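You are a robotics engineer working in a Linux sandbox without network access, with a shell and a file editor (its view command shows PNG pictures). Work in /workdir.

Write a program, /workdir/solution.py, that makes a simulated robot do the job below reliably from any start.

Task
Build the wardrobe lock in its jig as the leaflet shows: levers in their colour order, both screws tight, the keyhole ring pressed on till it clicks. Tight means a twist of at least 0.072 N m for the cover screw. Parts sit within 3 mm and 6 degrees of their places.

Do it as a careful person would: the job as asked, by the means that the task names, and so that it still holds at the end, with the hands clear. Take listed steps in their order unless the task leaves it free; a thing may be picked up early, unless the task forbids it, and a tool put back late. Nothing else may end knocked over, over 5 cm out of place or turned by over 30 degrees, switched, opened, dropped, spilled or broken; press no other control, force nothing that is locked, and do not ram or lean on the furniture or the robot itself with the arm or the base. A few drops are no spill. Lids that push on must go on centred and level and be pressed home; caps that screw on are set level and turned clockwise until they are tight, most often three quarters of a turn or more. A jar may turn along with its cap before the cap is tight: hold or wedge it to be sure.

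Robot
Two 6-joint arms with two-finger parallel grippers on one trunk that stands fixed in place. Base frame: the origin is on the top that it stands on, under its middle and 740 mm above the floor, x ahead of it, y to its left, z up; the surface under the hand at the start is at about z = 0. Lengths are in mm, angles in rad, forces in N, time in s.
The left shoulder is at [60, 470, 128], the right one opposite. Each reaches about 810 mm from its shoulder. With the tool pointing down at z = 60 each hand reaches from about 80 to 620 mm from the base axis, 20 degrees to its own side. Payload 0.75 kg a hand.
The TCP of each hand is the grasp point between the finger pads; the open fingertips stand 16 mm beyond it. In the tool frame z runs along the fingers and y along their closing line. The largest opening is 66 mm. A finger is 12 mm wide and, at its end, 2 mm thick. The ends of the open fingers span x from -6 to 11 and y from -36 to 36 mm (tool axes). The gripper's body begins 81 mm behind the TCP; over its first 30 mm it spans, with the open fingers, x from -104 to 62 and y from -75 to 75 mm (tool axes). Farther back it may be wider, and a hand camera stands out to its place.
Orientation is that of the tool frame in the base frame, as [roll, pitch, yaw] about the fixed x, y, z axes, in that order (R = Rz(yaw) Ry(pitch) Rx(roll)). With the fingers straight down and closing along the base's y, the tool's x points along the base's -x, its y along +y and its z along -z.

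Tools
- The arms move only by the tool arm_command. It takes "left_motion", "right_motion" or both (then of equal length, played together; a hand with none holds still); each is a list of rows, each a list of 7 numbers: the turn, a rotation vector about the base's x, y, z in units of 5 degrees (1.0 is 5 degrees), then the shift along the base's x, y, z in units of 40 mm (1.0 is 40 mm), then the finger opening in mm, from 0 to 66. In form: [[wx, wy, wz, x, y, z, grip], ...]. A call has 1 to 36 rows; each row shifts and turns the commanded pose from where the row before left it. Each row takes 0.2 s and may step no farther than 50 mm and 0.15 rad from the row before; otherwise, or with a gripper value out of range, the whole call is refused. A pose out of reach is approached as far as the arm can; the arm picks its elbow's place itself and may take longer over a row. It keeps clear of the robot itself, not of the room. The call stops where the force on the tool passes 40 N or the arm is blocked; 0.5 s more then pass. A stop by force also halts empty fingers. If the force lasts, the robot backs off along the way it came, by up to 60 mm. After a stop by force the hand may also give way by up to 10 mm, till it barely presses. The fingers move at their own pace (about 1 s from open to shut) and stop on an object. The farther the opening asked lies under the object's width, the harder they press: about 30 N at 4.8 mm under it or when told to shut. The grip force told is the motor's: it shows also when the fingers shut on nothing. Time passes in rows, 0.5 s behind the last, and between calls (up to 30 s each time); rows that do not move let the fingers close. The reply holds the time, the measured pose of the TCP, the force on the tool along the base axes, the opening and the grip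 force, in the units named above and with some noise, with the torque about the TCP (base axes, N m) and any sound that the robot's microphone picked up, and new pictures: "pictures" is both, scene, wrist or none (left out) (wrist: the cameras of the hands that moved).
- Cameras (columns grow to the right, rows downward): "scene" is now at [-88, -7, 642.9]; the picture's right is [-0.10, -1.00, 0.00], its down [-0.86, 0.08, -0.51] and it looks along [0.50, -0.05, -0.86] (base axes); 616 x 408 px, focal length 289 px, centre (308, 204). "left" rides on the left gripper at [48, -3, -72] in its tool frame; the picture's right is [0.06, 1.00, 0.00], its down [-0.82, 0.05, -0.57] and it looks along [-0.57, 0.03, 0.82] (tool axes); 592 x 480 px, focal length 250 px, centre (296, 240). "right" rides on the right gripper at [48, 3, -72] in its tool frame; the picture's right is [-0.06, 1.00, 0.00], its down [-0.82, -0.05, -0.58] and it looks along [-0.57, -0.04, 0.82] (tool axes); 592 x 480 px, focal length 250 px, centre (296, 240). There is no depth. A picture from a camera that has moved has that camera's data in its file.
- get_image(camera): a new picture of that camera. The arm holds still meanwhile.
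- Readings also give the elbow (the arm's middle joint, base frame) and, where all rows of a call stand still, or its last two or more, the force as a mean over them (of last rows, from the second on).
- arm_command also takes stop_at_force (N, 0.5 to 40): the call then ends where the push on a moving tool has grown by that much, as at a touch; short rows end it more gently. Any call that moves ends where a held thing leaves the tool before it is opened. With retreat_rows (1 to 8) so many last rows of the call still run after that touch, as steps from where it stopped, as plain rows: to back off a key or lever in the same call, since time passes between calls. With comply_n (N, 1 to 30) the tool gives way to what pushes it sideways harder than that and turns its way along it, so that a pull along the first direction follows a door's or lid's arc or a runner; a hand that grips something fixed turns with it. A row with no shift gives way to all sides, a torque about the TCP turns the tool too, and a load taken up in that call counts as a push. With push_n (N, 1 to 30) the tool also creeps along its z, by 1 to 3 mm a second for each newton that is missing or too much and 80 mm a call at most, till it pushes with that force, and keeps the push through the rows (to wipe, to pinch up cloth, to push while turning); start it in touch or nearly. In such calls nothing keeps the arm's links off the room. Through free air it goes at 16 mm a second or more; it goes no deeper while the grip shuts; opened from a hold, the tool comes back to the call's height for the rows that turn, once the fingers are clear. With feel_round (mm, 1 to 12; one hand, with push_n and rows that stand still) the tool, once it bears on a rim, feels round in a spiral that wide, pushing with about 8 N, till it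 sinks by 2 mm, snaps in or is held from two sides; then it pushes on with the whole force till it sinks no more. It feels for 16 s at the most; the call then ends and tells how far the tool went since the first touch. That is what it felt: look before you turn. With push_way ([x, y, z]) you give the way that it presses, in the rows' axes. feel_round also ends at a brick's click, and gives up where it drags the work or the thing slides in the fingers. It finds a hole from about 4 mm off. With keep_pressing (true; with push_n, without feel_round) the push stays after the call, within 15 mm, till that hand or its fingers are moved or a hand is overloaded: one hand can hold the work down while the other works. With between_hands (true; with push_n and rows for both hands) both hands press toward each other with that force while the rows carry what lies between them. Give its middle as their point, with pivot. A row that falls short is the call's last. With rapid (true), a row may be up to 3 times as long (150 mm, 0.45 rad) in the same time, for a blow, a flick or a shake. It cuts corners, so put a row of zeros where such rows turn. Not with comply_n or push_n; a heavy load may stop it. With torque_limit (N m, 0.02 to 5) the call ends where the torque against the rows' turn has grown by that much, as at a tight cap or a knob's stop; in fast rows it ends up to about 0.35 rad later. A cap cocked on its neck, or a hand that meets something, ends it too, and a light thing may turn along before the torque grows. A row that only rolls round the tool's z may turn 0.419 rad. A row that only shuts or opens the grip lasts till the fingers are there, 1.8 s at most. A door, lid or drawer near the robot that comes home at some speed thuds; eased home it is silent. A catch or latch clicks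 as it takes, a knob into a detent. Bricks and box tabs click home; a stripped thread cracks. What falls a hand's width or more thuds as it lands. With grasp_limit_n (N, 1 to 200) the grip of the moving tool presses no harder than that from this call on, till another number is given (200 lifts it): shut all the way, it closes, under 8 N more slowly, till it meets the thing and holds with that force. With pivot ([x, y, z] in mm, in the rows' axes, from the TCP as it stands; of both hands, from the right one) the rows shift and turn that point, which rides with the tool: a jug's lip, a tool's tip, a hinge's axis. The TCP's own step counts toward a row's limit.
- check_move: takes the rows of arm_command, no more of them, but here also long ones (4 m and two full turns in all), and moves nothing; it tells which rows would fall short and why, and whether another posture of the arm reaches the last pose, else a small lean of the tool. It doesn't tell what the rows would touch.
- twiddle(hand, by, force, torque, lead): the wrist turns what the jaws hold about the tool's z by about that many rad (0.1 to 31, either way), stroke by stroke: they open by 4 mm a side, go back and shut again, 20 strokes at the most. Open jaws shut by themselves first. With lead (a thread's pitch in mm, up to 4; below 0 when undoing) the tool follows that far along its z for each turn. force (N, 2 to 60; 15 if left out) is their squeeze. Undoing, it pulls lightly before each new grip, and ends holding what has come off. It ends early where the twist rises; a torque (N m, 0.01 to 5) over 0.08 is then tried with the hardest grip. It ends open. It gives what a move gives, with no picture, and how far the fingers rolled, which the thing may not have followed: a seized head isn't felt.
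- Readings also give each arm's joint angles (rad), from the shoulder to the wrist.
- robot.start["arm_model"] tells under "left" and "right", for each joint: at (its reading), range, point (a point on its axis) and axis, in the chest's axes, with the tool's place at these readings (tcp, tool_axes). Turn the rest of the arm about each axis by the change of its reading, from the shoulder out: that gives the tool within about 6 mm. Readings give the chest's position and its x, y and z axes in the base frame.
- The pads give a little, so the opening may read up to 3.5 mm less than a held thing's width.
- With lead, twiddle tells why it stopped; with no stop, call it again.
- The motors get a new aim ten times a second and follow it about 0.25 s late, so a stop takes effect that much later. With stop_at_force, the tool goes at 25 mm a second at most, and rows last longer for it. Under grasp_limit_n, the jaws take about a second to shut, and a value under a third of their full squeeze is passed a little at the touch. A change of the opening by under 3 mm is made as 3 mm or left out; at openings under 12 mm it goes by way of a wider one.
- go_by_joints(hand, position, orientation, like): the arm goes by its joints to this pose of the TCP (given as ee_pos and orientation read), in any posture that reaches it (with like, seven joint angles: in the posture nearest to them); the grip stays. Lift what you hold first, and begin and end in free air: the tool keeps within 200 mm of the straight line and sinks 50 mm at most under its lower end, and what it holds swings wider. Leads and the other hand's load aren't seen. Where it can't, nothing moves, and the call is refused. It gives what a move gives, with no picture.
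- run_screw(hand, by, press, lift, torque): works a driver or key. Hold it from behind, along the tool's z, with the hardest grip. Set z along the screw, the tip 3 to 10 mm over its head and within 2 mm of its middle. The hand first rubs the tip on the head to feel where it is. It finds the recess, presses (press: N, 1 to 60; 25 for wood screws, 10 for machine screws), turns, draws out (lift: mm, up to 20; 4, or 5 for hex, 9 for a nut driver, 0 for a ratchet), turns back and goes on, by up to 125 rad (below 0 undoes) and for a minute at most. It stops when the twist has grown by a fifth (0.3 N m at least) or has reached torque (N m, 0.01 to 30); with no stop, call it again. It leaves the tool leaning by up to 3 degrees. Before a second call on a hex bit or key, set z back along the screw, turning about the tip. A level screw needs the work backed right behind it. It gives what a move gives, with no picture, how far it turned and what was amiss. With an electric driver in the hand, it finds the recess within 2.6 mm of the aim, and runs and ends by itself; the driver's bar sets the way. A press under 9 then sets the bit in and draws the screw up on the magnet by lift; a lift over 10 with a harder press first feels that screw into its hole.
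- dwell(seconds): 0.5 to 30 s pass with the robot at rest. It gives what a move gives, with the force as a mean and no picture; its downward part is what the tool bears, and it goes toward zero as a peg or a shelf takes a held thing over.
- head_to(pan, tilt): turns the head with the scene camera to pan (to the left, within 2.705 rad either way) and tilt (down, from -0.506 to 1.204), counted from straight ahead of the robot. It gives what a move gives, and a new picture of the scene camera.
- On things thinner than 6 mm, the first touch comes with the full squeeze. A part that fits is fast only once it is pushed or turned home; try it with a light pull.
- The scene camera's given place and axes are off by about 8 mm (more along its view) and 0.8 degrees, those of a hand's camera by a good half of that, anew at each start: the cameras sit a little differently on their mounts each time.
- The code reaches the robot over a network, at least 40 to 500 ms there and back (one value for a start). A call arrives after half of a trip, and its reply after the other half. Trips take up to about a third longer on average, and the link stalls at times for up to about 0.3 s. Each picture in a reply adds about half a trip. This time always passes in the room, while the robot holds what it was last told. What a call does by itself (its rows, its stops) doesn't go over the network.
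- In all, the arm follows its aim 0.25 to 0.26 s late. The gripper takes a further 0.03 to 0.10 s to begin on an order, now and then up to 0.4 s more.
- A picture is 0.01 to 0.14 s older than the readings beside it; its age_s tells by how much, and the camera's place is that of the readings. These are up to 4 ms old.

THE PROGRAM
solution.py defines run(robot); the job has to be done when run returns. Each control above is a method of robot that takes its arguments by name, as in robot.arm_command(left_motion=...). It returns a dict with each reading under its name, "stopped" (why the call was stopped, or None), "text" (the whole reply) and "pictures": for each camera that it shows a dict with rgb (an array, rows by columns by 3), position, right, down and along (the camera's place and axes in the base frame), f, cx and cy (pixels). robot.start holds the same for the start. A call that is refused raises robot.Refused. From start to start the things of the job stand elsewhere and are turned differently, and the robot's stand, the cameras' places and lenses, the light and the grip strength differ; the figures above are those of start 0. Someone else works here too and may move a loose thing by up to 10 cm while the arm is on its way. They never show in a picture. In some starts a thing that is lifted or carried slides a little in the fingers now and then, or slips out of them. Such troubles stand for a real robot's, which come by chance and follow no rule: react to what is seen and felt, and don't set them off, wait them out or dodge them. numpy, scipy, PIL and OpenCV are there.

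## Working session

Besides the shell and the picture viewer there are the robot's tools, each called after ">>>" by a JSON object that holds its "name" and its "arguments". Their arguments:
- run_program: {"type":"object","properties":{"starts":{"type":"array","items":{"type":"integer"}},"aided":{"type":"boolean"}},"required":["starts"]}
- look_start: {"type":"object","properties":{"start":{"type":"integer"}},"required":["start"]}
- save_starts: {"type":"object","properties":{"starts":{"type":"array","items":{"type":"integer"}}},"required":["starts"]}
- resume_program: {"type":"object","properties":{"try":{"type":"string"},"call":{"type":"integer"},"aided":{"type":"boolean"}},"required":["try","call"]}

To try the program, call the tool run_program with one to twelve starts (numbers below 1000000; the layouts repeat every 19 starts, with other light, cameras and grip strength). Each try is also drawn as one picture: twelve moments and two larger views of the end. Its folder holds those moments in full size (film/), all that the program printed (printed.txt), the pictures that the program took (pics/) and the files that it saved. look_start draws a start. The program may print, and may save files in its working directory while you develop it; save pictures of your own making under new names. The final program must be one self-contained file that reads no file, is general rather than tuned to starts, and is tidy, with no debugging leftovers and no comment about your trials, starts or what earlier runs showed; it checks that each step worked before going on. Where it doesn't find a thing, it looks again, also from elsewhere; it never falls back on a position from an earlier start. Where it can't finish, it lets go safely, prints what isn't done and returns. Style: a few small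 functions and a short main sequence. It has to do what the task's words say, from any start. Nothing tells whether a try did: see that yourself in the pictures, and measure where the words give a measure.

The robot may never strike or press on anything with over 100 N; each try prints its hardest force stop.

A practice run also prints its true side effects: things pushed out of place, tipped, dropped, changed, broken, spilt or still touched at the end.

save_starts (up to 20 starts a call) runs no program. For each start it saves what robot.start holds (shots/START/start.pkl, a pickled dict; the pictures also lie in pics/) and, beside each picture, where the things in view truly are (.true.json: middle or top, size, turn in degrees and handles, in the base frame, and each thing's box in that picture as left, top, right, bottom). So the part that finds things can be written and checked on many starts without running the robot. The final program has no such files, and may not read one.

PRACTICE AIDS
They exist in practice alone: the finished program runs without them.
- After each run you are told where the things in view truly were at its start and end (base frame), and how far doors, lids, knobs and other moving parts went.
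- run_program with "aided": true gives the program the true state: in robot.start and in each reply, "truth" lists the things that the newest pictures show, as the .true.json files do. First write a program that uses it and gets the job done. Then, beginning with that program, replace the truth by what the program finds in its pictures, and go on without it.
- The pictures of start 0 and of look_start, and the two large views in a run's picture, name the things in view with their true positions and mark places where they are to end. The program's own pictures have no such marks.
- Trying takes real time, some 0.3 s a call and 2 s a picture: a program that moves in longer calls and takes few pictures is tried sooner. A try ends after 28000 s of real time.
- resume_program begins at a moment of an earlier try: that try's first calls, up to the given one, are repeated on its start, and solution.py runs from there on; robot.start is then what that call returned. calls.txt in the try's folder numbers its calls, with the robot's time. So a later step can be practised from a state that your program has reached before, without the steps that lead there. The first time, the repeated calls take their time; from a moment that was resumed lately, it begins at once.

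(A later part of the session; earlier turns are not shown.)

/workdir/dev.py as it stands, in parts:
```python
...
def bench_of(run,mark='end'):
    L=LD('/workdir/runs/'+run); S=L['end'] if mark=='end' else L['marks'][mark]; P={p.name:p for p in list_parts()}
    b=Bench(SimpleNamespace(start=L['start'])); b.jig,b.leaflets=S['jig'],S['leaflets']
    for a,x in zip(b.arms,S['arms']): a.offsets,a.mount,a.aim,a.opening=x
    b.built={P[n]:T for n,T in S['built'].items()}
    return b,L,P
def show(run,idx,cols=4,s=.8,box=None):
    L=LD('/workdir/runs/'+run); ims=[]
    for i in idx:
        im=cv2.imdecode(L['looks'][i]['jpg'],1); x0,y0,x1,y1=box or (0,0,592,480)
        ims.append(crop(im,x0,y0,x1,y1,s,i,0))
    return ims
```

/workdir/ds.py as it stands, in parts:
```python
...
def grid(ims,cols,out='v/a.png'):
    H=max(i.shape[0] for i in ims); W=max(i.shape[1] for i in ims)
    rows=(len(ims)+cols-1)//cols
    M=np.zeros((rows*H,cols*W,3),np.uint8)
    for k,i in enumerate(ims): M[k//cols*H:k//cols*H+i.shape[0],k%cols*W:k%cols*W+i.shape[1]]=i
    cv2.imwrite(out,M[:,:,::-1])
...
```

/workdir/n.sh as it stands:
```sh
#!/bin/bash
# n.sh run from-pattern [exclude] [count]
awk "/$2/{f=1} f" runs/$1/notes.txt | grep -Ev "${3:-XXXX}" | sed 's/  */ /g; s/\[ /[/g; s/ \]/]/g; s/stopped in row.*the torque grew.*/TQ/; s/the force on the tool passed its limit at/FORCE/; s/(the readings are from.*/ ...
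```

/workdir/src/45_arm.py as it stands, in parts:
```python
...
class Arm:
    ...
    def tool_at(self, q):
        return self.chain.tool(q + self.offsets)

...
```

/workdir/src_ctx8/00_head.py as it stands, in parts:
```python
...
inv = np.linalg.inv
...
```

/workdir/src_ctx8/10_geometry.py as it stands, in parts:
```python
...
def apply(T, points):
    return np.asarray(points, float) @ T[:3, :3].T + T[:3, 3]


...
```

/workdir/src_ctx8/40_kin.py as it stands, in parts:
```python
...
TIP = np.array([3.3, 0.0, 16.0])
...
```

```bash
cd /workdir && cat dev.py ds.py trec.py; cat src/25_parts.py
```

```text
import glob,pickle,sys,json,time
for _f in sorted(glob.glob('/workdir/src/*.py')):
    exec(compile(open(_f).read(),_f,'exec'))
from ds import *
np.set_printoptions(precision=2,suppress=True,linewidth=160)
def overlay(view,items,s=3,box=None,others=(),label=None,margin=15):
    im=view.rgb; allp=[]
    for shape,T in items:
        P,t=visible_edges(view,shape,T,others)
        if len(P): allp.append(view.project(apply(T,P)))
    allp=np.vstack(allp) if allp else np.array([[0,0],[591,479.]])
    if box is None:
        x0,y0=np.maximum(allp.min(0)-margin,0).astype(int); x1,y1=np.minimum(allp.max(0)+margin,im.shape[1::-1]).astype(int)
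    else: x0,y0,x1,y1=box
    if s>20: s=s/max(x1-x0,y1-y0)
    c=crop(im,x0,y0,x1,y1,s,label,0,0.7)
    for u,v in allp:
        cv2.circle(c,(int((u-x0+.5)*s*16-8),int((v-y0+.5)*s*16-8)),12,(255,0,0),-1,cv2.LINE_AA,4)
    return c
def bundle(make,params,free,obs,iters=8,reaches=(3,2,1.5,1,1,.8,.7,.7),psig=1.0):
    """obs: list of [view,T]; refines params and poses"""
    p0=dict(params)
    for it in range(iters):
        reach=reaches[min(it,len(reaches)-1)]
        sh=make(params); eps=1e-4
        shs=[make({**params,k:params[k]+eps}) for k in free]
        n=len(free); H=np.eye(n)/psig**2; g=np.array([p0[k]-params[k] for k in free])/psig**2
        back=[];sc=[]
        for o in obs:
            view,T=o[:2]
            f=fit_edges([view],sh,T,spread(10,10,5,5),reaches=(reach,reach)); T=o[1]=f.T; sc.append(f.score)
            eye=apply(inv(T),view.eye); P,t=sh.edges(eye)
            keep=view.sees(apply(T,P))&(norm(np.cross(t,unit(P-eye)),axis=1)>.25)&~sh.hides(P,eye)
            off,st,J=edge_terms(view,P[keep],t[keep],T,reach)
            K=[]
            for s2 in shs:
                P2,_=s2.edges(eye)
                K.append(((P2-P)[keep]/eps*J[:,:3]).sum(1) if len(P2)==len(P) else np.zeros(keep.sum()))
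            K=np.array(K).T; w=st/(1+(off/(.6*reach))**2)**2
            A=J.T*w@J+np.diag(1/spread(10,10,5,5)**2); B=J.T*w@K
            H+=K.T*w@K-B.T@np.linalg.solve(A,B); g+=K.T@(w*off)-B.T@np.linalg.solve(A,J.T@(w*off))
            back.append((A,B,J.T@(w*off)))
        d=np.linalg.solve(H,g)
        for k,x in zip(free,d): params[k]+=x
        for o,(A,B,b) in zip(obs,back): o[1]=o[1]@from_twist(np.linalg.solve(A,b-B@d))
    print('scores',np.array(sc)); sd=np.sqrt(np.diag(inv(H)))
    print(', '.join(f'{k}={params[k]:.2f}({s:.2f})' for k,s in zip(free,sd)))
    return params
def rough_mask(view):
    g=cv2.GaussianBlur(view.rgb.astype('f4').max(2),(0,0),1)
    m=np.zeros(g.shape,'u1')
    cv2.fillPoly(m,[np.array([[0,215],[215,175],[222,215],[140,480],[0,480]]),np.array([[592,225],[365,180],[358,220],[440,480],[592,480]])],1)
    view.free=1-m
    return view
def multi(v,sh,T,r=8,n=1,sig=spread(8,6,3,4),reaches=(10,7,5,4,3,2,1.5,1.5),yaws=(0,)):
    best=None
    for dx in np.linspace(-r,r,2*n+1):
      for dy in np.linspace(-r,r,2*n+1):
       for a in yaws:
        f=fit_edges([v],sh,shift(dx,dy,0)@T@turn('z',a),sig,reaches=reaches)
        if best is None or f.score>best.score: best=f
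    return best
def V(r): return rough_mask(View(r['pictures'][r['h']]))
def toolT(r,h): return pose(r[h+'_ee_pos'],Rotation.from_euler('xyz',r[h+'_orientation']).as_matrix())
def nominal(r,h): return inv(toolT(r,h))@View(r['pictures'][h]).camera
def HV(r,mount,h=None,tool=None):
    h=h or r['h']; tool=toolT(r,h) if tool is None else tool
    v=View(r['pictures'][h],tool@mount); mask_fingers(v,tool,r[h+'_width']); return v
JIGS={0:(300,-80),1:(200,20),2:(250,-80),3:(250,-30),4:(200,20),5:(250,-30),6:(250,-30),7:(250,-30),8:(250,-130),9:(250,-30),10:(300,20),11:(300,20),12:(300,-80),13:(200,20),14:(200,20),15:(250,20),16:(300,-80),17:(250,-130),18:(250,20)}
RUNS=sorted(glob.glob('/workdir/runs/01[23]_start*'))
def look_view(l):
    rgb=cv2.imdecode(l['jpg'],1)
    v=View(dict(rgb=rgb,f=l['f'],cx=296,cy=240,right=[1,0,0],down=[0,1,0],along=[0,0,1],position=[0,0,0]),l['camera'])
    mask_fingers(v,l['tool'],l['width']); v.tool=l['tool']; v.h=l['h']; return v
def LD(run): return pickle.load(open(run+'/log.pkl','rb'))
def note(*a): pass
def err(*a): pass
def true(*a): return ""
def bench_of(run,mark='end'):
    L=LD('/workdir/runs/'+run); S=L['end'] if mark=='end' else L['marks'][mark]; P={p.name:p for p in list_parts()}
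    b=Bench(SimpleNamespace(start=L['start'])); b.jig,b.leaflets=S['jig'],S['leaflets']
    for a,x in zip(b.arms,S['arms']): a.offsets,a.mount,a.aim,a.opening=x
    b.built={P[n]:T for n,T in S['built'].items()}
    return b,L,P
def show(run,idx,cols=4,s=.8,box=None):
    L=LD('/workdir/runs/'+run); ims=[]
    for i in idx:
        im=cv2.imdecode(L['looks'][i]['jpg'],1); x0,y0,x1,y1=box or (0,0,592,480)
        ims.append(crop(im,x0,y0,x1,y1,s,i,0))
    return ims
import pickle,numpy as np,cv2
def load(run):
    return pickle.load(open(f'runs/{run}/log.pkl','rb'))
def img(r): return r['pictures'][r['h']]['rgb']
def grid(ims,cols,out='v/a.png'):
    H=max(i.shape[0] for i in ims); W=max(i.shape[1] for i in ims)
    rows=(len(ims)+cols-1)//cols
    M=np.zeros((rows*H,cols*W,3),np.uint8)
    for k,i in enumerate(ims): M[k//cols*H:k//cols*H+i.shape[0],k%cols*W:k%cols*W+i.shape[1]]=i
    cv2.imwrite(out,M[:,:,::-1])
def crop(im,x0,y0,x1,y1,s,label=None,ticks=20,gamma=0.75):
    c=cv2.resize(im[y0:y1,x0:x1],None,fx=s,fy=s,interpolation=cv2.INTER_CUBIC)
    c=(255*(c/255.)**gamma).astype(np.uint8)
    if ticks:
        for x in range(-(-x0//ticks)*ticks,x1,ticks):
            X=int((x-x0+.5)*s); cv2.line(c,(X,0),(X,6),(0,255,255),1); cv2.putText(c,str(x),(X-10,16),0,0.33,(0,255,255),1)
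        for y in range(-(-y0//ticks)*ticks,y1,ticks):
            Y=int((y-y0+.5)*s); cv2.line(c,(0,Y),(6,Y),(0,255,255),1); cv2.putText(c,str(y),(8,Y+3),0,0.33,(0,255,255),1)
    if label is not None: cv2.putText(c,str(label),(35,35),0,0.6,(255,255,0),2)
    return c
def camT(p):
    T=np.eye(4); T[:3,:3]=np.array([p['right'],p['down'],p['along']]).T; T[:3,3]=p['position']; return T
def rect(im,Tco,f,z,x0,x1,y0,y1,s,step=10,label=None):
    # Tco: object->camera ; output x right, y up
    xs=x0+(np.arange(int((x1-x0)*s))+.5)/s; ys=y1-(np.arange(int((y1-y0)*s))+.5)/s
    X,Y=np.meshgrid(xs,ys); P=np.stack([X,Y,X*0+z],-1)@Tco[:3,:3].T+Tco[:3,3]
    u=P[...,0]/P[...,2]*f+im.shape[1]/2-.5; v=P[...,1]/P[...,2]*f+im.shape[0]/2-.5
    c=cv2.remap(im,u.astype('f4'),v.astype('f4'),cv2.INTER_CUBIC)
    c=(255*(c/255.)**0.75).astype(np.uint8)
    if step:
      for x in range(-(-x0//step)*step,x1,step):
        cv2.putText(c,str(x),(int((x-x0)*s)-8,12),0,0.35,(0,255,255),1)
        for y in range(-(-y0//step)*step,y1,step):
            cv2.circle(c,(int((x-x0)*s),int((y1-y)*s)),1,(255,0,255),-1)
      for y in range(-(-y0//step)*step,y1,step): cv2.putText(c,str(y),(0,int((y1-y)*s)+4),0,0.35,(0,255,255),1)
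    if label is not None: cv2.putText(c,str(label),(35,35),0,0.6,(255,255,0),2)
    return c
def T4(p,yaw=0):
    a=np.radians(yaw); T=np.eye(4); T[:2,:2]=[[np.cos(a),-np.sin(a)],[np.sin(a),np.cos(a)]]; T[:3,3]=p; return T
import dev
from dev import *
def fake(run,idx,name,spot=None,size=300):
    b,L,P=bench_of(run); part=P.get(name,DRIVER); names=list(P)
    if name in names: b.built={p:T for p,T in b.built.items() if names.index(p.name)<names.index(name)}
    views=[look_view(L['looks'][i]) for i in idx]
    dev.look_at=lambda *a,**k: views
    if spot is None: spot=views[0].on_plane(np.array([296,135.]),15)
    t=time.time(); f=inspect(b,None,part,np.array(spot),open_table(b,True),True)
    key={'case': 'lock case', 'bolt': 'lock bolt', 'cover': 'lock cover', 'screwdriver': 'cross screwdriver'}.get(name, 'cover screw' if 'screw' in name else name.replace(' lever', ' lock lever'))
    p=part.shape.points
    print(run,idx,name,'%.2f %.2f %d'%(f.belief,f.score,f.count),apply(f.T,(p.min(0)+p.max(0))/2).round(),'%.0f %.0f | %.0fs'%(yaw_of(f.T),tilt_of(f.T),time.time()-t),str([(t['centre'],t['yaw'],t['tilt']) for t in L['looks'][idx[0]]['truth'] or [] if t['name']==key]).replace('.0',''))
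    return [overlay(v,[(part.shape,f.T)],size,margin=40,label='%.2f'%f.belief) for v in views]
def go(a): return fake(*a)
def batch(cases,cols=4):
    from multiprocessing import Pool
    with Pool(2) as p: grid(sum(p.map(go,cases,1),[]),cols)


# ---------------------------------------------------------------- the parts
# The lock's frame has its origin under the middle of the case and x toward the levers' pivot.

PIVOT, KEY, GUIDE, BOSSES = (32, 10), (0, -16.5), (-31, -6.3), [(-41, -18), (41, -18)]
FLOOR, RIM, LEAF = 3.0, 21.0, 2.4


def pin(x, y, r, tip, z0, z1, taper=3.0):
    return x, y, 0, [(r, z0), (r, z1 - taper), (tip, z1)]


def uprights(outline, z0, z1):
    return [[(x, y, z0), (x, y, z1)] for x, y in outline]


def jig_shape():
    pins = [(36, 33.3), (-36, 33.3), (36, -33.3), (-36, -33.3), (-56.4, -13.95), (56.4, -12.1)]
    mark = [(-88.9, 9.95), (-67.7, 0.45), (-67.7, 19.45)]
    return Shape([(-10.5, -0.8, box(-89.8, 89.8, -51.3, 51.3))], [pin(x, y, 3.8, 2.15, 0, 9.7, 8.3) for x, y in pins],
                 [loop(mark, 0.25), loop(arc(-78, -40, 7.7), 0.9), loop(arc(78, 40, 7.7), 0.9)], 2.5, False)


def case_shape():
    inner = [(-49, 26), (49, 26), (49, -26), (-49, -26), (-49, -0.3)]
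    wall = ([(-52, -0.3)] + arc(-48.7, -25.7, 3.3, 180, 270) + arc(48.7, -25.7, 3.3, -90, 0)
            + arc(48.7, 25.7, 3.3, 0, 90) + arc(-48.7, 25.7, 3.3, 90, 180)
            + [(-52, 20.6), (-49, 20.6)] + inner)
    posts = [pin(*PIVOT, 2.9, 2.1, FLOOR, 29), pin(*KEY, 2.9, 2.1, FLOOR, 17.5), pin(*GUIDE, 2.4, 1.5, FLOOR, 17.5)]
    bosses = [(x, y, 2.1, [(5.1, FLOOR), (5.1, RIM)]) for x, y in BOSSES]
    lines = [loop(box(-52, 52, -29, 29, 3.3), 0.6), [(x, y, FLOOR) for x, y in inner]]
    return Shape([(0, RIM, wall)], posts + bosses, lines, 2, False)


def bolt_shape():
    plate = [(-26.8, -10), (6.5, -10), (6.5, -5), (15.8, -5), (15.8, -10), (55, -10), (55, 10), (-26.8, 10)]
    head, stump = box(-55, -26.8, -9.8, 9.8), box(-0.4, 2.7, -0.5, 2.5)
    return Shape([(0, 2, plate, box(38, 47.7, -3.15, 3.15)), (0, 15.7, head), (2, 17, stump)],
                 lines=uprights(head, 0, 15.7) + uprights(stump, 2, 17))


def lever_shape(belly):
    """A lever with its origin in the pivot hole. Its belly and its gate go with its colour."""
    gate = belly - 15.6
    outline = (arc(0, 0, 9, -85, 85) + [(-21.6, 11)] + arc(-52, 8, 3, 90, 180) + arc(-52, -8, 3, 180, 270)
               + [(-45, -11), (-37, -belly), (-27, -belly), (-17.5, -10.2)])
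    window = [(-46.7, -3.75), (-36.8, -3.75), (-36.8, gate - 1), (-32.8, gate - 1), (-32.8, -5), (-25.9, -5),
              (-25.9, 6.3), (-32.8, 6.3), (-32.8, gate + 1), (-36.8, gate + 1), (-36.8, 4.65), (-46.7, 4.65)]
    return Shape([(0, LEAF, outline, window, arc(0, 0, 3.3))], (), [[(-20.9, -10, LEAF), (-20.9, 10, LEAF)]], 1.2, False)


def cover_shape():
    holes = [arc(*PIVOT, 3.3), arc(*KEY, 6.25)] + [arc(x, y, 2.5) for x, y in BOSSES]
    return Shape([(0, 2, box(-52, 52, -29, 29, 3.4), *holes)], feet=False)


JIG, CASE, BOLT, COVER = jig_shape(), case_shape(), bolt_shape(), cover_shape()
TRAYS = Shape([(-12, 0, box(-345, -135, -55, 136)), (-12, -2, box(-114, 114, 100, 150)), (-12, 0, box(135, 286, -60, 175))], cell=0.5)
BARREL = Shape(lathes=[(0, 0, 3.05, [(5.9, 0), (5.9, 26.7), (5.1, 28)])], lines=[loop(arc(0, 0, 5.9), 26.7)])
SLEEVE = Shape(lathes=[(0, 0, 2.6, [(5.35, 0), (5.35, 17)])])
RING = Shape(lathes=[(0, 0, 6.1, [(10.9, 0), (10.9, 6.8), (9.9, 8)])], lines=[loop(arc(0, 0, 10.9), 6.8), loop(arc(0, 0, 6.1), 0)])
SCREW = Shape(lathes=[(0, 0, 0, [(1.4, 0), (2.05, 0.6), (2.05, 9.6), (4.15, 9.6), (4.15, 12.8), (3.1, 14)])],
              lines=[loop(arc(0, 0, 4.15), z) for z in (9.6, 12.8)], step=1)
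SCREWDRIVER = Loft([(0, 0.7, 0), (5, 2.75, 0), (14, 2.75, 0), (99.9, 2.75, 0)]
                   + [(z, r, 0.08) for z, r in ((100.4, 7.4), (103.4, 11.55), (108.4, 12.4), (115, 11.6), (124.7, 11.75),
                                                (142, 14.3), (165, 15.1), (186.5, 15.3), (196, 14), (201.5, 9.1), (204, 1))],
                   seams=[2, 8, 11])
```

```bash
cd /workdir && ./n.sh 050_start0 "done case" "XXX" 32; echo; ./n.sh 050_start2 "114.35 inspect" "XXX" 8; python - <<'E'
from dev import *
grid(show('050_start0',[30,31,32,33],s=.6)+show('050_start2',[35,36,37,39],s=.6)+show('050_start1',[64,70,71,72],s=.6),4)
E
```

```text
91/27 ==== done case wall 190 cpu 39 sim 295
95/29 inspect bolt False 0.73 tilt 2.07 [-0.9 1.1 1.1] 
95/29 plan right 0.04 -0.00
97/30 hover 0.72 164 [0.1 0.3 0.2]
102/30 settle 5 [0.5 0.1 0.2]
104/30 down [18.2 1.4 -0.1]
106/30 grip -0.10 19.40 [0.1 -0.6 0.4]
109/31 held 0.83 135 [0.1 0.2 0. -0.5 0.5 0.] [([312, -69, 59], -90, 1)]
109/31 miss [-1.2 -0.3 36.5 -0.9 -0.3 37.1]
112/31 settle 3 [0.2 0.2 1.5]
113/32 held 0.81 135 [0. -0. -0.1 -0. -0. 0.1] [([313, -69, 59], -91, 1)]
113/32 miss [0.1 -0.1 36.7 -0.3 -0.1 36.8]
132/32 down [36.7 26.4 24.1 21.6 19.4 18.8 18.7 17.6 17.6 17.7 16.6 16.3 15.5 14. 13.2 11.3 8.5 6.3 3.3 -1.4]
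132/32 lower 0 -1.41 [2. 7.5 2. 7.5]
135/32 !! arm_command stopped in row 5 (right hand): the held thing left the tool; the commanded pose is now the measured one []
137/33 seated 0.38 off 11.05 askew 1.49 False [([300, -49, 31], -99, 83)]
139/34 seated 0.26 off 11.68 askew 1.29 False [([300, -49, 31], -99, 83)]
143/36 refit bolt 0.23 [18.8 -20.2 -15.5] [([300, -49, 31], -99, 83)]
145/36 settle 1 [-0. 0.6 1.2]
146/37 again 27 33711
146/37 change 0.54 [310. -42. 23.6]
146/37 inspect bolt True 0.58 tilt 83.91 [-1.1 1.1 -0.7] [([300, -49, 31], -99, 83)]
150/39 refit bolt 0.58 [-1.1 1.4 0.2] [([300, -49, 31], -99, 83)]
152/39 settle 1 [-0.1 -0.5 -0.5]
153/40 again 27 31326
153/40 change 0.55 [310. -42. 23.6]
153/40 inspect bolt True 0.62 tilt 80.81 [-0.9 1.1 1.] [([300, -49, 31], -99, 83)]
153/40 change 0.26 [276. -14. 23.6]
157/42 inspect bolt True 0.35 tilt 83.88 [-1.6 1.2 1.1] [([300, -49, 31], -99, 83)]
159/42 settle 1 [-0.1 0.4 1.]
160/43 again 12 22401
160/43 change 0.59 [264. -98. 23.6]

114/35 inspect bolt True 0.69 tilt 34.81 [-2.2 2.7 0.9] [([266, -58, 40], -85, 36)]
114/35 plan left 0.06 -0.00
117/36 hover 0.67 343 [0. 0. -0.2]
118/36 settle 1 [-0.3 0.1 0.3]
120/36 down [18.3 1.4 0.1]
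122/36 grip 0.08 0.00 [2.5 2.8 -3.3]
128/38 refit bolt 0.26 [2.7 3.5 12.] [([269, -52, 24], -75, 102)]
131/38 settle 1 [-0.3 0.4 -0.5]
```

View /workdir/v/a.png

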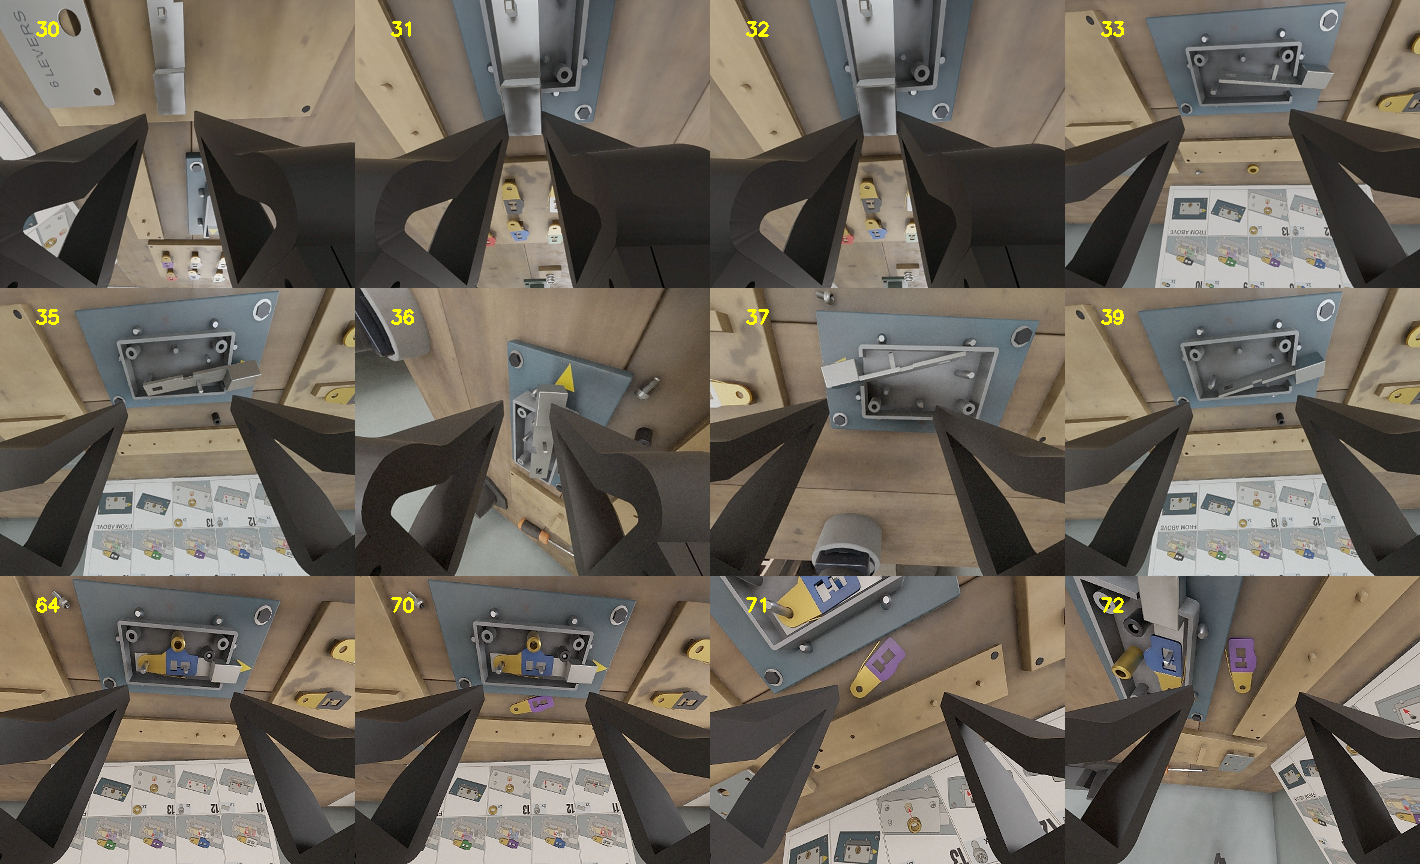

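```bash
cd /workdir && for f in runs/0[345]*/notes.txt; do awk -v f=$(basename $(dirname $f)) '/done case/{on=1} /done bolt/{on=0} on&&/ miss/{m=$0} on&&/ down/{d=$0} on&&/ lower/{sub(/.*down/,"",d); sub(/.*miss/,"",m); sub(/.*lower/,""); print f, m, d, $0}' $f; done | sed 's/  */ /g; s/\[ /[/g; s/ \]/]/g' | cut -c1-200; python - <<'E'
from dev import *
b,L,P=bench_of('050_start0'); a=b.arms[0]
for m in L['moves']:
    if 110<=m[0]<=133:
        print(m[0], apply(inv(b.jig)@a.tool_at(m[3]),TIP), apply(inv(b.jig)@a.tool_at(m[4]),TIP), m[5], m[7])
E
```

```text
040_start12 [-0.2 -0. 19.3] 0.93 -0.11 [0.4 0.3] [1.7 3.3 5.5]
040_start12 [0.1 -0.3 14. 0.1 -0.3 14.2] 0.41 1.42 [0.2 0.7 0.3 0.8] [1.6 1. 21.5]
040_start12 [0.3 -0.1 16.] 0 -1.03 [0.2 5.6] [2.2 -2.6 0.4]
040_start12 [0. -0.1 9.1] 0 -0.29 [-1. -0.4] [-8.8 5.3 4.9]
040_start12 [-0.3 0.8 11.2] 0.73 0.58 [-0.6 -0.6] [-4.6 -8.2 3.1]
040_start15 [0. 0.1 18.3] 0 8.66 [6.3 -4.4] [2.6 -4.7 7.5]
040_start15 [0.4 -0.1 19.] 0.71 -0.90 [1.2 0.1] [1.4 -2.2 5.5]
040_start15 [-0.2 -0.2 14.2 -0.2 -0.2 14.2] 0.97 0.51 [0.5 -0.2 0.4 -0.2] [1.5 3.2 4.4]
040_start15 [0.1 0.3 9.4] 0 -0.50 [0.3 2.4] [-4.3 -5.6 9.4]
040_start15 [-0.1 -0.4 10.] 0 -0.58 [-2.1 -3.7] [-4.1 6.4 8.4]
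040_start2 [-0.3 0.3 18.5] 0 0.36 [-0.1 0.7] [1.7 4.1 8.9]
040_start2 [0.1 0. 15.3 0.1 0.1 15.3] 1.17 0.96 [0.5 0.7 0.5 0.7] [1.2 3.5 23.6]
040_start2 [-0.1 -0.1 13.1] 0 -0.44 [0.4 0.1] [-0.8 0.4 2.5]
040_start2 [-0.4 0.2 11.1] 0 -2.49 [-0.7 0.1] [-4.4 14.9 12.5]
040_start3 [0.2 -0.1 17.9] 0 0.17 [0.3 0.2] [0.5 -1.4 4.8]
040_start3 [0.1 0.2 13.6 0.1 0.3 13.8] 1.42 -0.06 [0.2 0.2 0.3 0.2] [0.4 1.8 3.9]
040_start3 [-0.1 -0.4 13.8] 0 -4.90 [-0.4 2.9] [2.1 -5.1 0.6]
040_start3 [0.1 -0.2 7.8] 0 -1.23 [-1.7 -0.1] [5. -21.5 6.]
040_start3 [-0.6 -0.2 7.7] 0 -2.00 [0.1 -3.3] [-4.1 -19.8 2.9]
040_start3 [0.4 -0.1 9.6] 0 -1.28 [2.8 -5.] [-3.7 -12.7 -2.1]
040_start4 [-0. 0.3 21.7] 0 0.38 [0.2 1.1] [-0.2 1.6 7.2]
040_start4 [-0.9 -1.2 10.6 -1. -1.3 10.4] 1.52 1.21 [0.9 0.3 0.9 0.3] [0.1 2.4 6.7]
040_start4 [-0.4 -0. 12.3] 0 -0.48 [-0.1 0.8] [1. 6.7 4.8]
040_start4 [-0.1 -0.3 10.4] 0.22 0.94 [-0.5 0.9] [0.2 3. 4.5]
040_start4 [0.1 0.1 9.5] 0 -1.07 [0. -0.7] [6.6 -8.3 13.4]
040_start9 [0. -0.4 18.7] 0 0.23 [0.3 0.1] [-0.2 1.1 4.9]
040_start9 [1.1 -1. 15.7 1. -1. 15.4] 0.15 -0.17 [1.1 0.7 1. 0.7] [1.2 2.1 5.3]
040_start9 [-0.3 0.3 14.1] 0 -1.68 [0.5 0.] [2. -6.6 3.2]
040_start9 [-0.2 -0.2 8.7] 0 -0.89 [-0.2 1.] [-2.6 -16.3 8.8]
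042_start15 [0.6 -0.1 19.1] 0 9.66 [7.1 -2.4] [3. -1.8 18.9]
042_start15 [0. -0.1 19.2] 0 -0.23 [1.1 -0.4] [0.2 -3.2 6.6]
042_start15 [-0.2 0.2 18.9] 0 -0.15 [-0.2 0.6] [1.1 -2.2 6.2]
042_start15 [0.1 0.1 15. 0.1 0.2 14.9] 0.33 2.76 [0.6 1.3 0.6 1.3] [1.7 6.4 4.3]
042_start15 [0.1 -0.5 13.] 0 0.38 [-0.8 0.1] [7.7 -10.3 14.8]
042_start15 [0.3 0.1 9.8] 0.86 2.41 [2.3 -0.3] [-1. -1.8 9.6]
042_start15 [0.7 5.1 12.5] 0 0.30 [1.2 -1.7] [-5.4 -12.4 1.]
042_start15 [-0.3 0.3 12.3] 0 0.65 [-0.7 1.] [0.8 -2.9 5.2]
042_start18 [-0.2 0.3 21.8] 0 2.16 [0.1 1.2] [0.9 1.1 4.6]
042_start18 [-0.4 -0.3 19.9] 0 0.06 [-0. 0.4] [1.9 -4.9 9.6]
042_start18 [0. -0.2 14.6 0.1 -0.1 14.6] 0.28 0.84 [-0.3 0.6 -0.2 0.6] [1.1 4.4 3.7]
042_start18 [-0. -0.2 9.6] 0 -0.93 [0.3 0.7] [-5.6 6.3 4.]
042_start18 [0.1 0.4 7.5] 0 3.84 [-0.4 -0.2] [-3.1 -1. 13.4]
042_start18 [0. -0.2 9.1] 0 3.72 [0.6 -1.5] [-0.2 3.6 12.1]
042_start18 [-0.7 -0.2 7.4] 0 4.12 [-1. -2.1] [-3. 2.8 12.7]
042_start18 [-0.5 -0.2 9.5] 0 4.28 [0.1 -3.2] [-2.7 0.5 12.]
042_start18 [-0.1 -0.3 8.2] 0 4.23 [1.6 -2.1] [-1.9 -1.1 12.3]
042_start18 [0.4 0.4 8.4] 0 4.21 [-0.2 -1.3] [-3.5 1.8 11.8]
042_start18 [0.2 0.3 9.6] 0 7.39 [0.7 1.5] [-1.8 -1.4 10.3]
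042_start18 [-0.3 -0.5 7.4] 0 4.66 [0.6 -0.6] [-0.9 10.4 11.2]
042_start18 [-0.3 -0. 9.2] 0 4.38 [0.8 1.2] [-0.9 -7.7 6.7]
042_start18 [-0.1 -0.2 7.6] 0 4.32 [0.2 0.4] [-1.4 -10.8 7.3]
042_start18 [0.5 -0.1 11.8] 0 4.59 [2. 0.2] [-0.8 -3.3 12.1]
042_start18 [-0.1 -0.4 9.2] 0 3.92 [0.6 1.5] [-1.5 -7.4 9.8]
042_start18 [-0. -0.5 8.4] 0 5.29 [0.8 1.4] [-0.5 6.1 10.7]
042_start18 [0.4 -0. 11.3] 0 3.56 [1.6 0.9] [-2. -6.4 11.6]
042_start18 [-0.1 0.1 11.8] 0 5.13 [1.2 1.9] [-2.1 -10.8 9.4]
042_start18 [0.2 -0.1 9.2] 0 2.45 [5.4 0.5] [1.2 4.8 10.5]
042_start18 [-1.4 1.2 11.6] 3.59 4.20 [-1. 1.3] [-0.8 0.6 9.1]
042_start18 [0.5 0.1 8.7] 0 2.47 [0.4 -1.] [0.5 0. 4.2]
042_start18 [-0. -0.2 15.] 0 1.60 [1.2 -1.1] [0. -3.7 13.2]
042_start3 [0.2 -0.1 20.6] 0 0.78 [0.4 -0.] [2.8 -12.1 12.8]
042_start3 [0.4 -1.4 21.4] 0 10.98 [4. -6.9] [5.4 -13.6 17.7]
042_start3 [-0.2 -0.3 21.6] 4.19 -0.34 [0.7 -1.] [-0.5 -0.9 5.3]
042_start3 [-0.1 1.3 17. -0.1 1.3 16.9] 0.08 0.68 [-0.1 0.7 0.1 0.9] [4. 8.9 12.3]
042_start3 [-0.2 0.2 9.1] 0 2.15 [-0.2 0.1] [-0.2 -1.2 6.6]
042_start3 [0. 0.3 10.] 0 4.25 [0.9 0.1] [-0.6 15. 15.4]
042_start3 [-0. 0.3 9.8] 0 0.34 [-0. -0.2] [-0.2 5.2 4.2]
042_start3 [-0.1 -1.8 8.5] 0 2.97 [0.7 -1.5] [2.2 8.9 13.6]
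042_start3 [-0.1 -0.2 9.8] 0 -0.59 [2.5 -3.7] [-1.5 -11.2 10.1]
042_start3 [0.5 -0. 12.7] 0 -1.44 [1. 2.2] [0.9 3.1 8.7]
042_start4 [-0.1 -0. 19.1] 0 2.70 [0.5 1.7] [-0.9 1.4 5.2]
042_start4 [-0.2 -0.2 17.9] 0 0.17 [-0.2 -0.4] [1. -1.6 4.5]
042_start4 [0.2 0. 13.5 0.1 -0. 13.5] 2.18 0.66 [0.7 0.7 0.7 0.7] [1.1 3.8 5.2]
042_start4 [0.4 -0.2 10.3] 0 0.30 [0.3 0.] [-2.4 2.9 7.4]
042_start4 [-0.3 0.1 13.7] [1.1 1.8 0.7] q6 -155.8 lag -1 [4. 15.9 13.2] 0.010 [([186, -21, 32], 13, 0)] 0 0.75 [0.4 0.8] [1.6 6.3 14.]
042_start7 [-0.3 0.3 20.5] 0 2.50 [0.5 -1.2] [0.4 -5.9 4.7]
042_start7 [0.3 -0.2 17.1] 0 0.58 [0.5 0.4] [4.2 -11.1 15.7]
042_start7 [0.3 -0.1 9.1] 0 1.33 [1.1 -0.2] [0.4 -13.6 13.9]
042_start7 [0.2 0.3 8.3] 0 4.49 [0.4 -0.1] [-0.6 16.3 13.7]
042_start7 [0.2 0.1 8.2] 0 4.21 [0.4 -0.2] [-1.6 10.3 14.5]
042_start7 [-0.2 -0.2 9.] 0 3.91 [0.3 0.8] [-0.3 -2.4 6.6]
042_start7 [-0.1 0.4 11.7] 0 3.62 [0.3 0.7] [-2.8 14.7 18.6]
042_start7 [0.2 -0.1 8.2] 0 3.86 [0.5 -0.3] [-0.3 0.5 10.6]
042_start7 [-0.1 -0.4 9.6] 0 4.03 [0.9 -0.3] [-1.8 2.9 13.5]
042_start7 [-0.2 0.2 9.3] 0 3.35 [0.1 1.2] [-0.4 18.9 14.8]
042_start7 [-0.2 -0.2 6.8] 0 3.33 [-0. 0.4] [-1.1 14.6 14.6]
042_start7 [-0. -0.2 7.4] 0 3.36 [0. -0.1] [-1.9 -15.5 7.8]
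042_start7 [-0. 0.2 7.] 0 3.22 [0.4 0.7] [-1.8 0.3 10.4]
042_start7 [0.1 -0.1 7.8] 0 3.34 [-0.3 1.2] [-2.5 -1.3 14.9]
042_start7 [-0.1 0.2 8.7] 0 3.54 [0.2 0.8] [-1.3 -1.5 8.3]
042_start7 [0. -0.1 10.] 0 3.46 [0. 0.5] [-1.6 14.6 12.1]
042_start7 [0.2 0. 8.2] 0 3.08 [0.7 -0.1] [-1.6 14.6 16.7]
042_start7 [0. 0.4 9.4] 0 3.53 [0.7 -0.1] [-1.1 2.1 14.9]
042_start7 [-0.4 -0.1 9.4] 0 3.31 [-0.1 0.9] [-0.6 17.4 15.2]
042_start7 [-0.1 0.1 8.8] 0 3.29 [0.2 1.4] [-1.7 13.7 13.1]
042_start7 [0.4 -0.1 8.] 0 3.29 [1. 0.7] [-1.6 12.3 15.1]
042_start7 [-0.2 -0.3 8.9] 0 3.25 [0.6 -0.9] [1.5 -1. 9.2]
042_start7 [0.4 -0.1 7.9] 0 3.24 [1.6 -1.3] [3.2 -6. 9.3]
042_start7 [-0.2 -0. 9.] 0 2.46 [0.7 -1.] [-0.7 0.8 10.1]
042_start7 [-0.2 0.4 7.9] 0 2.58 [0.3 -1.1] [1.6 -0.6 12.]
042_start7 [-0.3 -0.2 8.8] 0 3.31 [-0.7 -1.9] [2.9 -6.5 12.6]
042_start7 [0.5 0.2 8.5] 0 3.37 [0.9 -1.9] [1.5 -5.3 10.8]
042_start7 [0.2 0.1 10.7] 0 0.22 [0.9 -1.] [1.4 8.6 10.7]
042_start7 [0.1 -0.2 14.] 0.68 2.00 [0.6 1.5] [0.5 3.7 5.6]
042_start8 [0.2 -0.2 19.9] 0 0.02 [-0. -0.2] [1.2 3.6 5.4]
042_start8 [-0.1 0.3 25.] 4.77 11.66 [5.4 -4.3] [1.3 -11. 15.3]
042_start8 [-0.6 0. 26.5] 4.04 0.74 [0.5 0.] [0.8 -3.8 6.3]
042_start8 [0.3 0.2 15.6 0.3 0.3 15.6] 0.28 0.73 [0.3 1. 0.3 1.] [2.2 4. 13.6]
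042_start8 [-0.2 -0.2 8.5] 0 -1.37 [-0.3 0.8] [5.2 6.4 7.6]
042_start8 [-0.5 0.3 10.4] 0 -0.60 [-0.1 0.2] [4.9 8.5 6.6]
042_start8 [-0. 0.3 14.] 0 4.61 [2.5 -2.9] [3.7 -13.7 17.5]
042_start8 [-0.6 -0.2 14.1] 0.72 5.76 [1.8 -2.7] [0.4 -2.4 13.4]
042_start8 [0.2 0.2 14.3] 0.69 1.30 [1.4 -0.6] [-1.1 -1.8 12.5]
043_start10 [0.2 -0.1 19.9] 0 0.65 [1.3 -1.] [0.8 -4.6 13.3]
043_start10 [-0.1 0. 12.9 -0. 0.1 12.9] 1.41 0.80 [1. 0.4 0.9 0.3] [4.1 7.7 3.4]
043_start10 [0. -0.2 13.7] 0.42 1.55 [0.8 -0.7] [2.1 0. 7.5]
043_start18 [-0.1 0.1 22.9] 0 0.02 [0.2 0.7] [-0.6 -2.6 4.7]
043_start3 [-0. -0.2 17.5] 0 0.41 [0.4 0.1] [1.3 -2.8 4.9]
043_start3 [-0.6 0.4 14.7] 6.77 -0.16 [-0.3 0.8] [2.1 3.4 4.6]
043_start3 [0.3 -0.2 14.5] 4.93 -1.08 [0.8 -2.1] [-0.7 -0.3 3.]
043_start3 [0.8 0.1 14.5] 4.13 -1.49 [0.4 -0.9] [-1.7 -1.5 1.8]
043_start4 [0.2 -0.2 19.4] 0.16 0.13 [0.6 -0.5] [0.3 2.2 6.3]
043_start4 [0. 0. 18.8 -0. -0. 18.6] 2.30 2.85 [-14.4 2.7 -13.9 3.2] [-4.7 9.5 4.7]
043_start4 [-0.3 -0.2 14.6] 2.27 2.27 [0.8 0.4] [1.6 -2.5 4.6]
043_start4 [-0.2 -0.2 9.8] 0 0.71 [1.1 -1.9] [1.5 -7.5 16.6]
043_start4 [-0.3 -0.5 10.3] 0 0.09 [0.4 -1.9] [1.9 -10.2 16.6]
043_start4 [-0.3 -0.2 7.6] 0 0.21 [2.1 0.1] [-1.3 1.9 9.6]
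043_start4 [0.3 0. 10.4] 0 0.18 [1.9 -0.1] [0.5 4.7 7.3]
043_start4 [0.8 -0. 14.] 1.05 6.86 [-1.6 -1.6] [3.3 -5.6 12.8]
043_start4 [-0.7 -0.2 14.8] 1.20 1.95 [1.8 -0.1] [1.9 -3.3 6.2]
043_start4 [0. -0.4 15.1] 0 3.78 [1.3 0.7] [0.2 3.1 4.2]
043_start4 [0.1 -0.7 12.9] 0 3.13 [0.5 1.] [2.8 7.5 3.4]
043_start4 [-0.4 -0.1 8.6] 0 3.55 [0.7 0.3] [-0.2 -6.8 7.8]
043_start4 [-0.1 0.2 8.5] 0 3.60 [-0. -0.] [-0.5 2.7 5.]
043_start4 [-1. -0. 9.7] 0 3.80 [-1.1 0.1] [-0.3 -2.3 4.]
043_start4 [-0.3 -0.2 10.2] 0 3.28 [-0.1 0.8] [-0.5 -5.1 6.7]
043_start4 [0.2 0. 6.6] 0 2.08 [1.6 0.9] [-0.5 2.2 13.1]
043_start4 [0.2 -0.5 10.6] 0 1.42 [1.1 0.4] [-0.2 -0.6 12.6]
043_start4 [-0. -0.3 8.3] 0 0.54 [2. 0.9] [-0.3 -5.7 15.7]
043_start4 [0. -0. 9.3] 0 6.60 [0.5 -1.2] [-0.2 -2.5 4.9]
043_start4 [0.1 0.2 8.3] 0 -0.51 [-0. 1.] [0.3 -3. 5.4]
043_start4 [0. -0.2 7.8] 0 -2.04 [1.1 1.1] [-0.6 4.6 2.1]
043_start4 [0. 0.5 13.3] 1.70 1.58 [-0.1 0.5] [1.4 -2.8 5.3]
043_start4 [-0.2 -0.1 7.5] 0 -0.29 [-0.5 0.9] [2.5 -8.7 7.7]
043_start4 [-0.4 -0.2 9.5] 0 -0.07 [0.9 0.6] [-1.9 4.5 7.3]
043_start4 [0.2 0.8 6.7] 0 6.50 [1.1 0.6] [-1.8 3.5 3.1]
043_start4 [0.9 0.5 8.4] 0 4.49 [1.5 -0.9] [0.8 -2.4 5.9]
043_start4 [-0.4 -0.1 8.9] 0 -0.12 [1. -0.5] [6.7 -16.9 13.4]
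043_start4 [-0.8 0.3 13.6] 0 5.02 [0.1 -1.2] [-0.8 -1.1 4.8]
043_start4 [-0.4 0.3 7.8] 0 -1.40 [0.9 -0.9] [0.5 -2.4 6.3]
043_start7 [-0. 0.2 19.] 0.87 0.60 [0.4 -0.1] [1.3 -6.3 4.3]
043_start7 [0.3 -3.8 15.5 0.4 -3.7 15.3] 0.66 6.89 [2.7 2.3 2.7 2.4] [1.8 1.8 14.2]
043_start7 [-0.5 -0.5 14.4 -0.4 -0.4 14.3] 5.07 1.94 [0.9 0.9 0.9 0.8] [1. 2.9 12.5]
043_start7 [-0.5 0.1 14.2] 0 0.35 [1.3 0.4] [0. -2.6 5.]
043_start7 [0.4 0.1 7.6] 0 4.37 [0.8 -0.1] [-1.3 -16.3 5.3]
043_start7 [-0.2 0. 8.3] 0 5.82 [0. 0.8] [-0.6 -4.8 3.3]
043_start7 [-0.1 0.3 10.2] 0 4.19 [-0.2 1.] [-0.7 5.2 4.7]
043_start7 [0.3 -0.2 7.4] 0 4.46 [0.3 -0.6] [-1.4 16. 8.6]
043_start7 [-0.1 -0.2 10.2] 0 0.03 [1.9 0.7] [-1.3 -5.6 10.9]
043_start7 [0. -0.3 9.2] 0 0.07 [1.3 0.2] [0.3 -5.2 10.9]
043_start7 [0.5 -0. 9.3] 0 5.42 [-0.8 0.2] [0. 4.5 4.2]
043_start7 [-0.2 -0.3 8.5] 0 3.97 [-0.3 0.3] [-0.3 3. 4.3]
043_start7 [-0.3 -0. 8.4] 0 4.49 [-0. -0.1] [-1.4 6.5 4.3]
043_start7 [0. -0.1 10.6] 0 0.38 [1.4 -0.] [0.8 4.8 14.8]
043_start7 [-0.5 0.3 13.9] 1.54 8.88 [-0.9 2.] [5.3 5.1 14.3]
043_start7 [-0.3 -0. 14.2] 0.85 8.64 [-0.1 1.1] [-4.4 -7. 11.4]
043_start7 [-0.7 0. 13.7] 1.19 9.68 [-0.6 2.] [2.9 3.4 15.]
043_start7 [-0.5 0.3 13.6] 0.69 9.81 [-0.8 1.7] [7.3 6.6 14.1]
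043_start7 [-0.2 -0. 15.3] 2.05 8.69 [-0.4 2.] [8. 7.4 16.3]
043_start7 [-0.3 0.6 14.5] 0 9.56 [-1. 2.3] [7.8 7.2 16.8]
043_start7 [-0.1 0.5 14.7] 0.12 8.08 [-0.6 2.4] [8. 7.4 16.]
043_start7 [-0.4 0.7 15.] 3.26 9.68 [0.4 0.9] [7.8 7.7 15.4]
043_start7 [0.3 -0.2 15.3] 2.86 8.57 [0.8 1.5] [8.8 6.9 16.8]
043_start7 [0.5 0.2 13.8] 4.01 7.22 [2. 1.4] [9.1 8.8 13.2]
043_start7 [0.3 0.3 14.2] 2.23 7.12 [1.4 0.9] [9.1 9.8 13.3]
043_start7 [-0.7 0.3 12.7] 0 6.90 [-1.4 1.4] [6.3 12.1 12.3]
043_start7 [0.8 0.4 13.5] 0 5.50 [-0.3 1.5] [8.9 12.3 15.8]
043_start7 [0.1 -0.2 14.3] 0 6.50 [0.5 1.5] [4.8 5.6 11.3]
043_start7 [0.3 0.5 14.8] 2.33 9.41 [-0.5 1.4] [10.2 11.7 14.8]
043_start7 [0.6 -0.2 16.4] 2.30 7.61 [-0.2 1.7] [9.5 9.6 16.6]
043_start7 [0.8 0. 14.2] 2.69 6.75 [-0.3 1.8] [9.4 9.5 16.8]
043_start7 [-0.2 0.4 14.5] 0 5.14 [-1.1 0.5] [3.4 4.9 5.]
043_start7 [-0.3 0.1 14.] 0 3.76 [-0.1 0.8] [4.9 6.4 12.1]
043_start7 [-0.4 0.4 14.9] 0 3.76 [0.3 0.2] [2.1 3.7 5.1]
043_start7 [0.4 -0.6 15.9] 0 5.84 [0. 0.9] [2.3 3.4 5.2]
043_start7 [0.6 -0.5 16.2] 1.79 12.03 [0.8 2.9] [4.2 3.2 15.1]
043_start7 [-0.7 0.4 14.8] 1.44 9.98 [-1.3 3.1] [-4.6 -4.2 13.9]
043_start7 [0.5 0.5 14.4] 2.40 9.65 [1.2 2.8] [6. 5.1 15.9]
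043_start7 [-0.5 0.3 14.5] 2.40 10.92 [0.2 0.4] [-9.5 -9.7 15.]
043_start7 [0.3 0.4 14.9] 1.87 11.13 [0.7 1.1] [0.9 1.5 15.6]
043_start7 [0.3 -0.3 14.2] 0.04 13.24 [0.6 0.9] [-5. -4.4 19.3]
043_start7 [0.3 0.3 15.8] 1.41 11.48 [0.1 0.7] [-4.3 -5.4 17.2]
044_start18 [0.1 -0.2 31.1 0.4 -0.2 30.7] 2.48 17.61 [1. 2.1 1. 2.1]
044_start18 [0. 0.1 29.6 -0.2 0.1 30.] 2.94 16.90 [0.5 2.6 0.5 2.6]
044_start18 [-0.3 0.1 35.1 0.3 0.1 34.8] 7.31 9.07 [1.7 4.7 1.4 4.7]
044_start18 [0.1 0.1 35.8 0.3 0.1 35.8] 4.96 12.09 [2.3 4.4 2.4 4.4]
044_start18 [-0.3 -0. 30.7 0.2 -0. 31.] 11.36 6.13 [1.3 4.4 1.1 4.4]
044_start18 [-0.2 0.1 31.2 -0. 0.1 31.7] 5.17 8.01 [1. 6.5 1.5 6.6]
044_start18 [0. 0.2 31.3 0.1 0.2 31.5] 0 14.24 [1.4 -4.1 0.9 -4.]
044_start18 [0.1 -0.2 31.7 0.5 -0.2 31.8] 7.58 9.23 [1.1 -3. 0.8 -3.]
044_start18 [0.4 0.3 29.4 0.2 0.3 29.3] 8.30 9.44 [1.6 -3.3 0.9 -3.2]
044_start18 [-0.1 0. 31.8 -0.3 0. 31.9] 17.07 1.62 [1.4 -1.6 0.9 -1.6]
044_start3 [0.1 -0.6 31.2 -0.2 -0.6 31.9] 0 17.68 [1.4 3.6 1.3 3.7]
044_start3 [-0.2 -0.6 29.7 -0.1 -0.6 30.2] 0 15.08 [1.2 4.9 1.2 5.]
044_start3 [0.3 -0.3 33. -0.3 -0.2 33.] 6.22 11.55 [2.2 3.9 2.2 3.9]
044_start3 [-0.3 -0.2 31.7 -0.2 -0.2 31.7] 3.05 14.05 [0.6 3.8 0.8 3.9]
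044_start3 [-0.2 -0.2 32.6 -0.4 -0.2 32.1] 14.32 4.90 [1.1 3.8 1.1 3.8]
044_start3 [0.1 -0.4 33.4 -0.1 -0.4 33.3] 7.74 8.22 [1.2 6.3 1.2 6.3]
044_start3 [0.1 0.1 32.3 0. 0.1 32.2] 0 0.48 [0.2 0.2 0.3 0.2]
044_start7 [-0.1 0.3 27.8 0.3 0.3 29.6] 0 0.49 [-0.6 -1.8 -0.1 -1.8]
047_start18 [0.6 -0.2 34.8 0.6 -0.2 35.1] [34.7 24.8 22.2 18. 17.3 13.3 11.6 9.9 8.6 7.8 4.5 4.4 4.4 3.6 2.5 2.5 2. 0.7] 0 0.70 [-0. -0.6 0.3 -0.6]
047_start3 [-0.2 -0.4 34.1 -0.4 -0.4 34.4] [34. 27.8 25.8 22.7 20.6 18.3 15.1 13.4 10.5 7.4 5. 3.2 0.8] 0 0.80 [-0. -1.1 -0.1 -1.1]
047_start4 [0.3 1.2 39.5 0.8 1.2 38.8] [36.8 25.9 22.4 18.5 18.3 16. 13.2 10.8 7.4 6.7 5. 3.2 2. -0.2] 0 -0.18 [0.3 0.9 0.4 0.9]
047_start7 [0.1 -0.7 34.9 0.1 -0.7 34.8] [34.9 28.2 27.5 24.7 22.2 21.9 20.1 18.4 16.5 14.7 11.7 9.9 8. 6. 4.7 2.4 1.9 1.4 -0.6] 0 -0.64 [0.6 2.2 0.4 2.3]
050_start0 [0.1 -0.1 36.7 -0.3 -0.1 36.8] [36.7 26.4 24.1 21.6 19.4 18.8 18.7 17.6 17.6 17.7 16.6 16.3 15.5 14. 13.2 11.3 8.5 6.3 3.3 -1.4] 0 -1.41 [2. 7.5 2. 7.5]
050_start1 [-0.6 -0.2 33.5 -0.5 -0.2 33.3] [30.3 24.2 22.4 20.7 17.8 15.1 12.9 10.4 7.7 5.7 2.9 1.3 -0.] 3.25 -0.05 [0.1 0.6 0.1 0.6]
110 [-60.95  11.18  43.68] [-59.77  10.89  40.36] [3.5, 5.7, 4.3] 19.4
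111 [-60.95  11.18  43.68] [-60.09  12.24  43.79] [2.4, 5.3, 4.4] 19.4
112 [-60.95  11.18  43.68] [-61.18  11.38  45.16] [1.6, 3.7, 4.0] 19.4
114 [-61.17  11.36  34.5 ] [-60.57  11.36  34.85] [1.7, 2.8, 4.6] 19.4
115 [-61.17  11.36  32.  ] [-60.47  11.57  32.55] [1.2, 3.9, 5.3] 19.4
116 [-61.17  11.35  29.5 ] [-60.72  11.56  30.06] [0.8, 4.0, 4.2] 19.4
117 [-61.16  11.35  27.  ] [-61.21  11.56  27.88] [2.6, 3.7, 3.9] 19.4
118 [-61.16  11.34  24.5 ] [-61.34  11.47  27.28] [4.6, 11.2, 13.3] 19.4
119 [-61.16  11.34  22.5 ] [-61.47  11.58  27.18] [1.3, 4.0, 12.0] 19.4
120 [-61.16  11.34  20.5 ] [-61.88  11.5   26.04] [-1.4, -0.3, 10.9] 19.4
121 [-61.16  11.33  18.  ] [-61.88  11.6   26.04] [0.4, 1.7, 12.3] 19.4
122 [-61.16  11.33  16.  ] [-62.62  12.14  26.13] [1.3, 3.0, 14.7] 19.4
123 [-61.15  11.33  14.  ] [-63.56  12.26  24.99] [-0.2, 3.3, 13.8] 19.4
124 [-61.15  11.32  11.5 ] [-63.77  12.26  24.69] [0.6, 4.3, 16.6] 19.4
125 [-61.15  11.32   9.5 ] [-64.76  12.53  23.88] [1.9, 5.5, 15.8] 19.6
126 [-61.15  11.32   7.5 ] [-65.69  12.69  22.37] [-2.8, -1.1, 14.9] 19.4
127 [-61.15  11.31   5.  ] [-66.03  12.91  21.57] [1.0, 4.9, 16.0] 19.4
128 [-61.15  11.31   3.  ] [-66.75  13.21  19.65] [2.7, 6.5, 16.6] 19.4
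129 [-61.14  11.3    0.5 ] [-67.62  13.44  16.86] [2.5, 7.9, 17.3] 19.6
130 [-61.14  11.3   -2.  ] [-68.32  13.35  14.66] [2.0, 8.3, 15.7] 19.4
131 [-61.14  11.3   -4.5 ] [-69.15  13.43  11.65] [4.3, 10.1, 14.7] 19.6
132 [-61.14  11.29  -7.  ] [-68.51  13.01   6.96] [3.5, 10.9, 13.3] 19.4
133 [-70.09  16.32  16.92] [-68.27  13.61   5.46] [-1.6, -2.2, -1.2] 19.4
```

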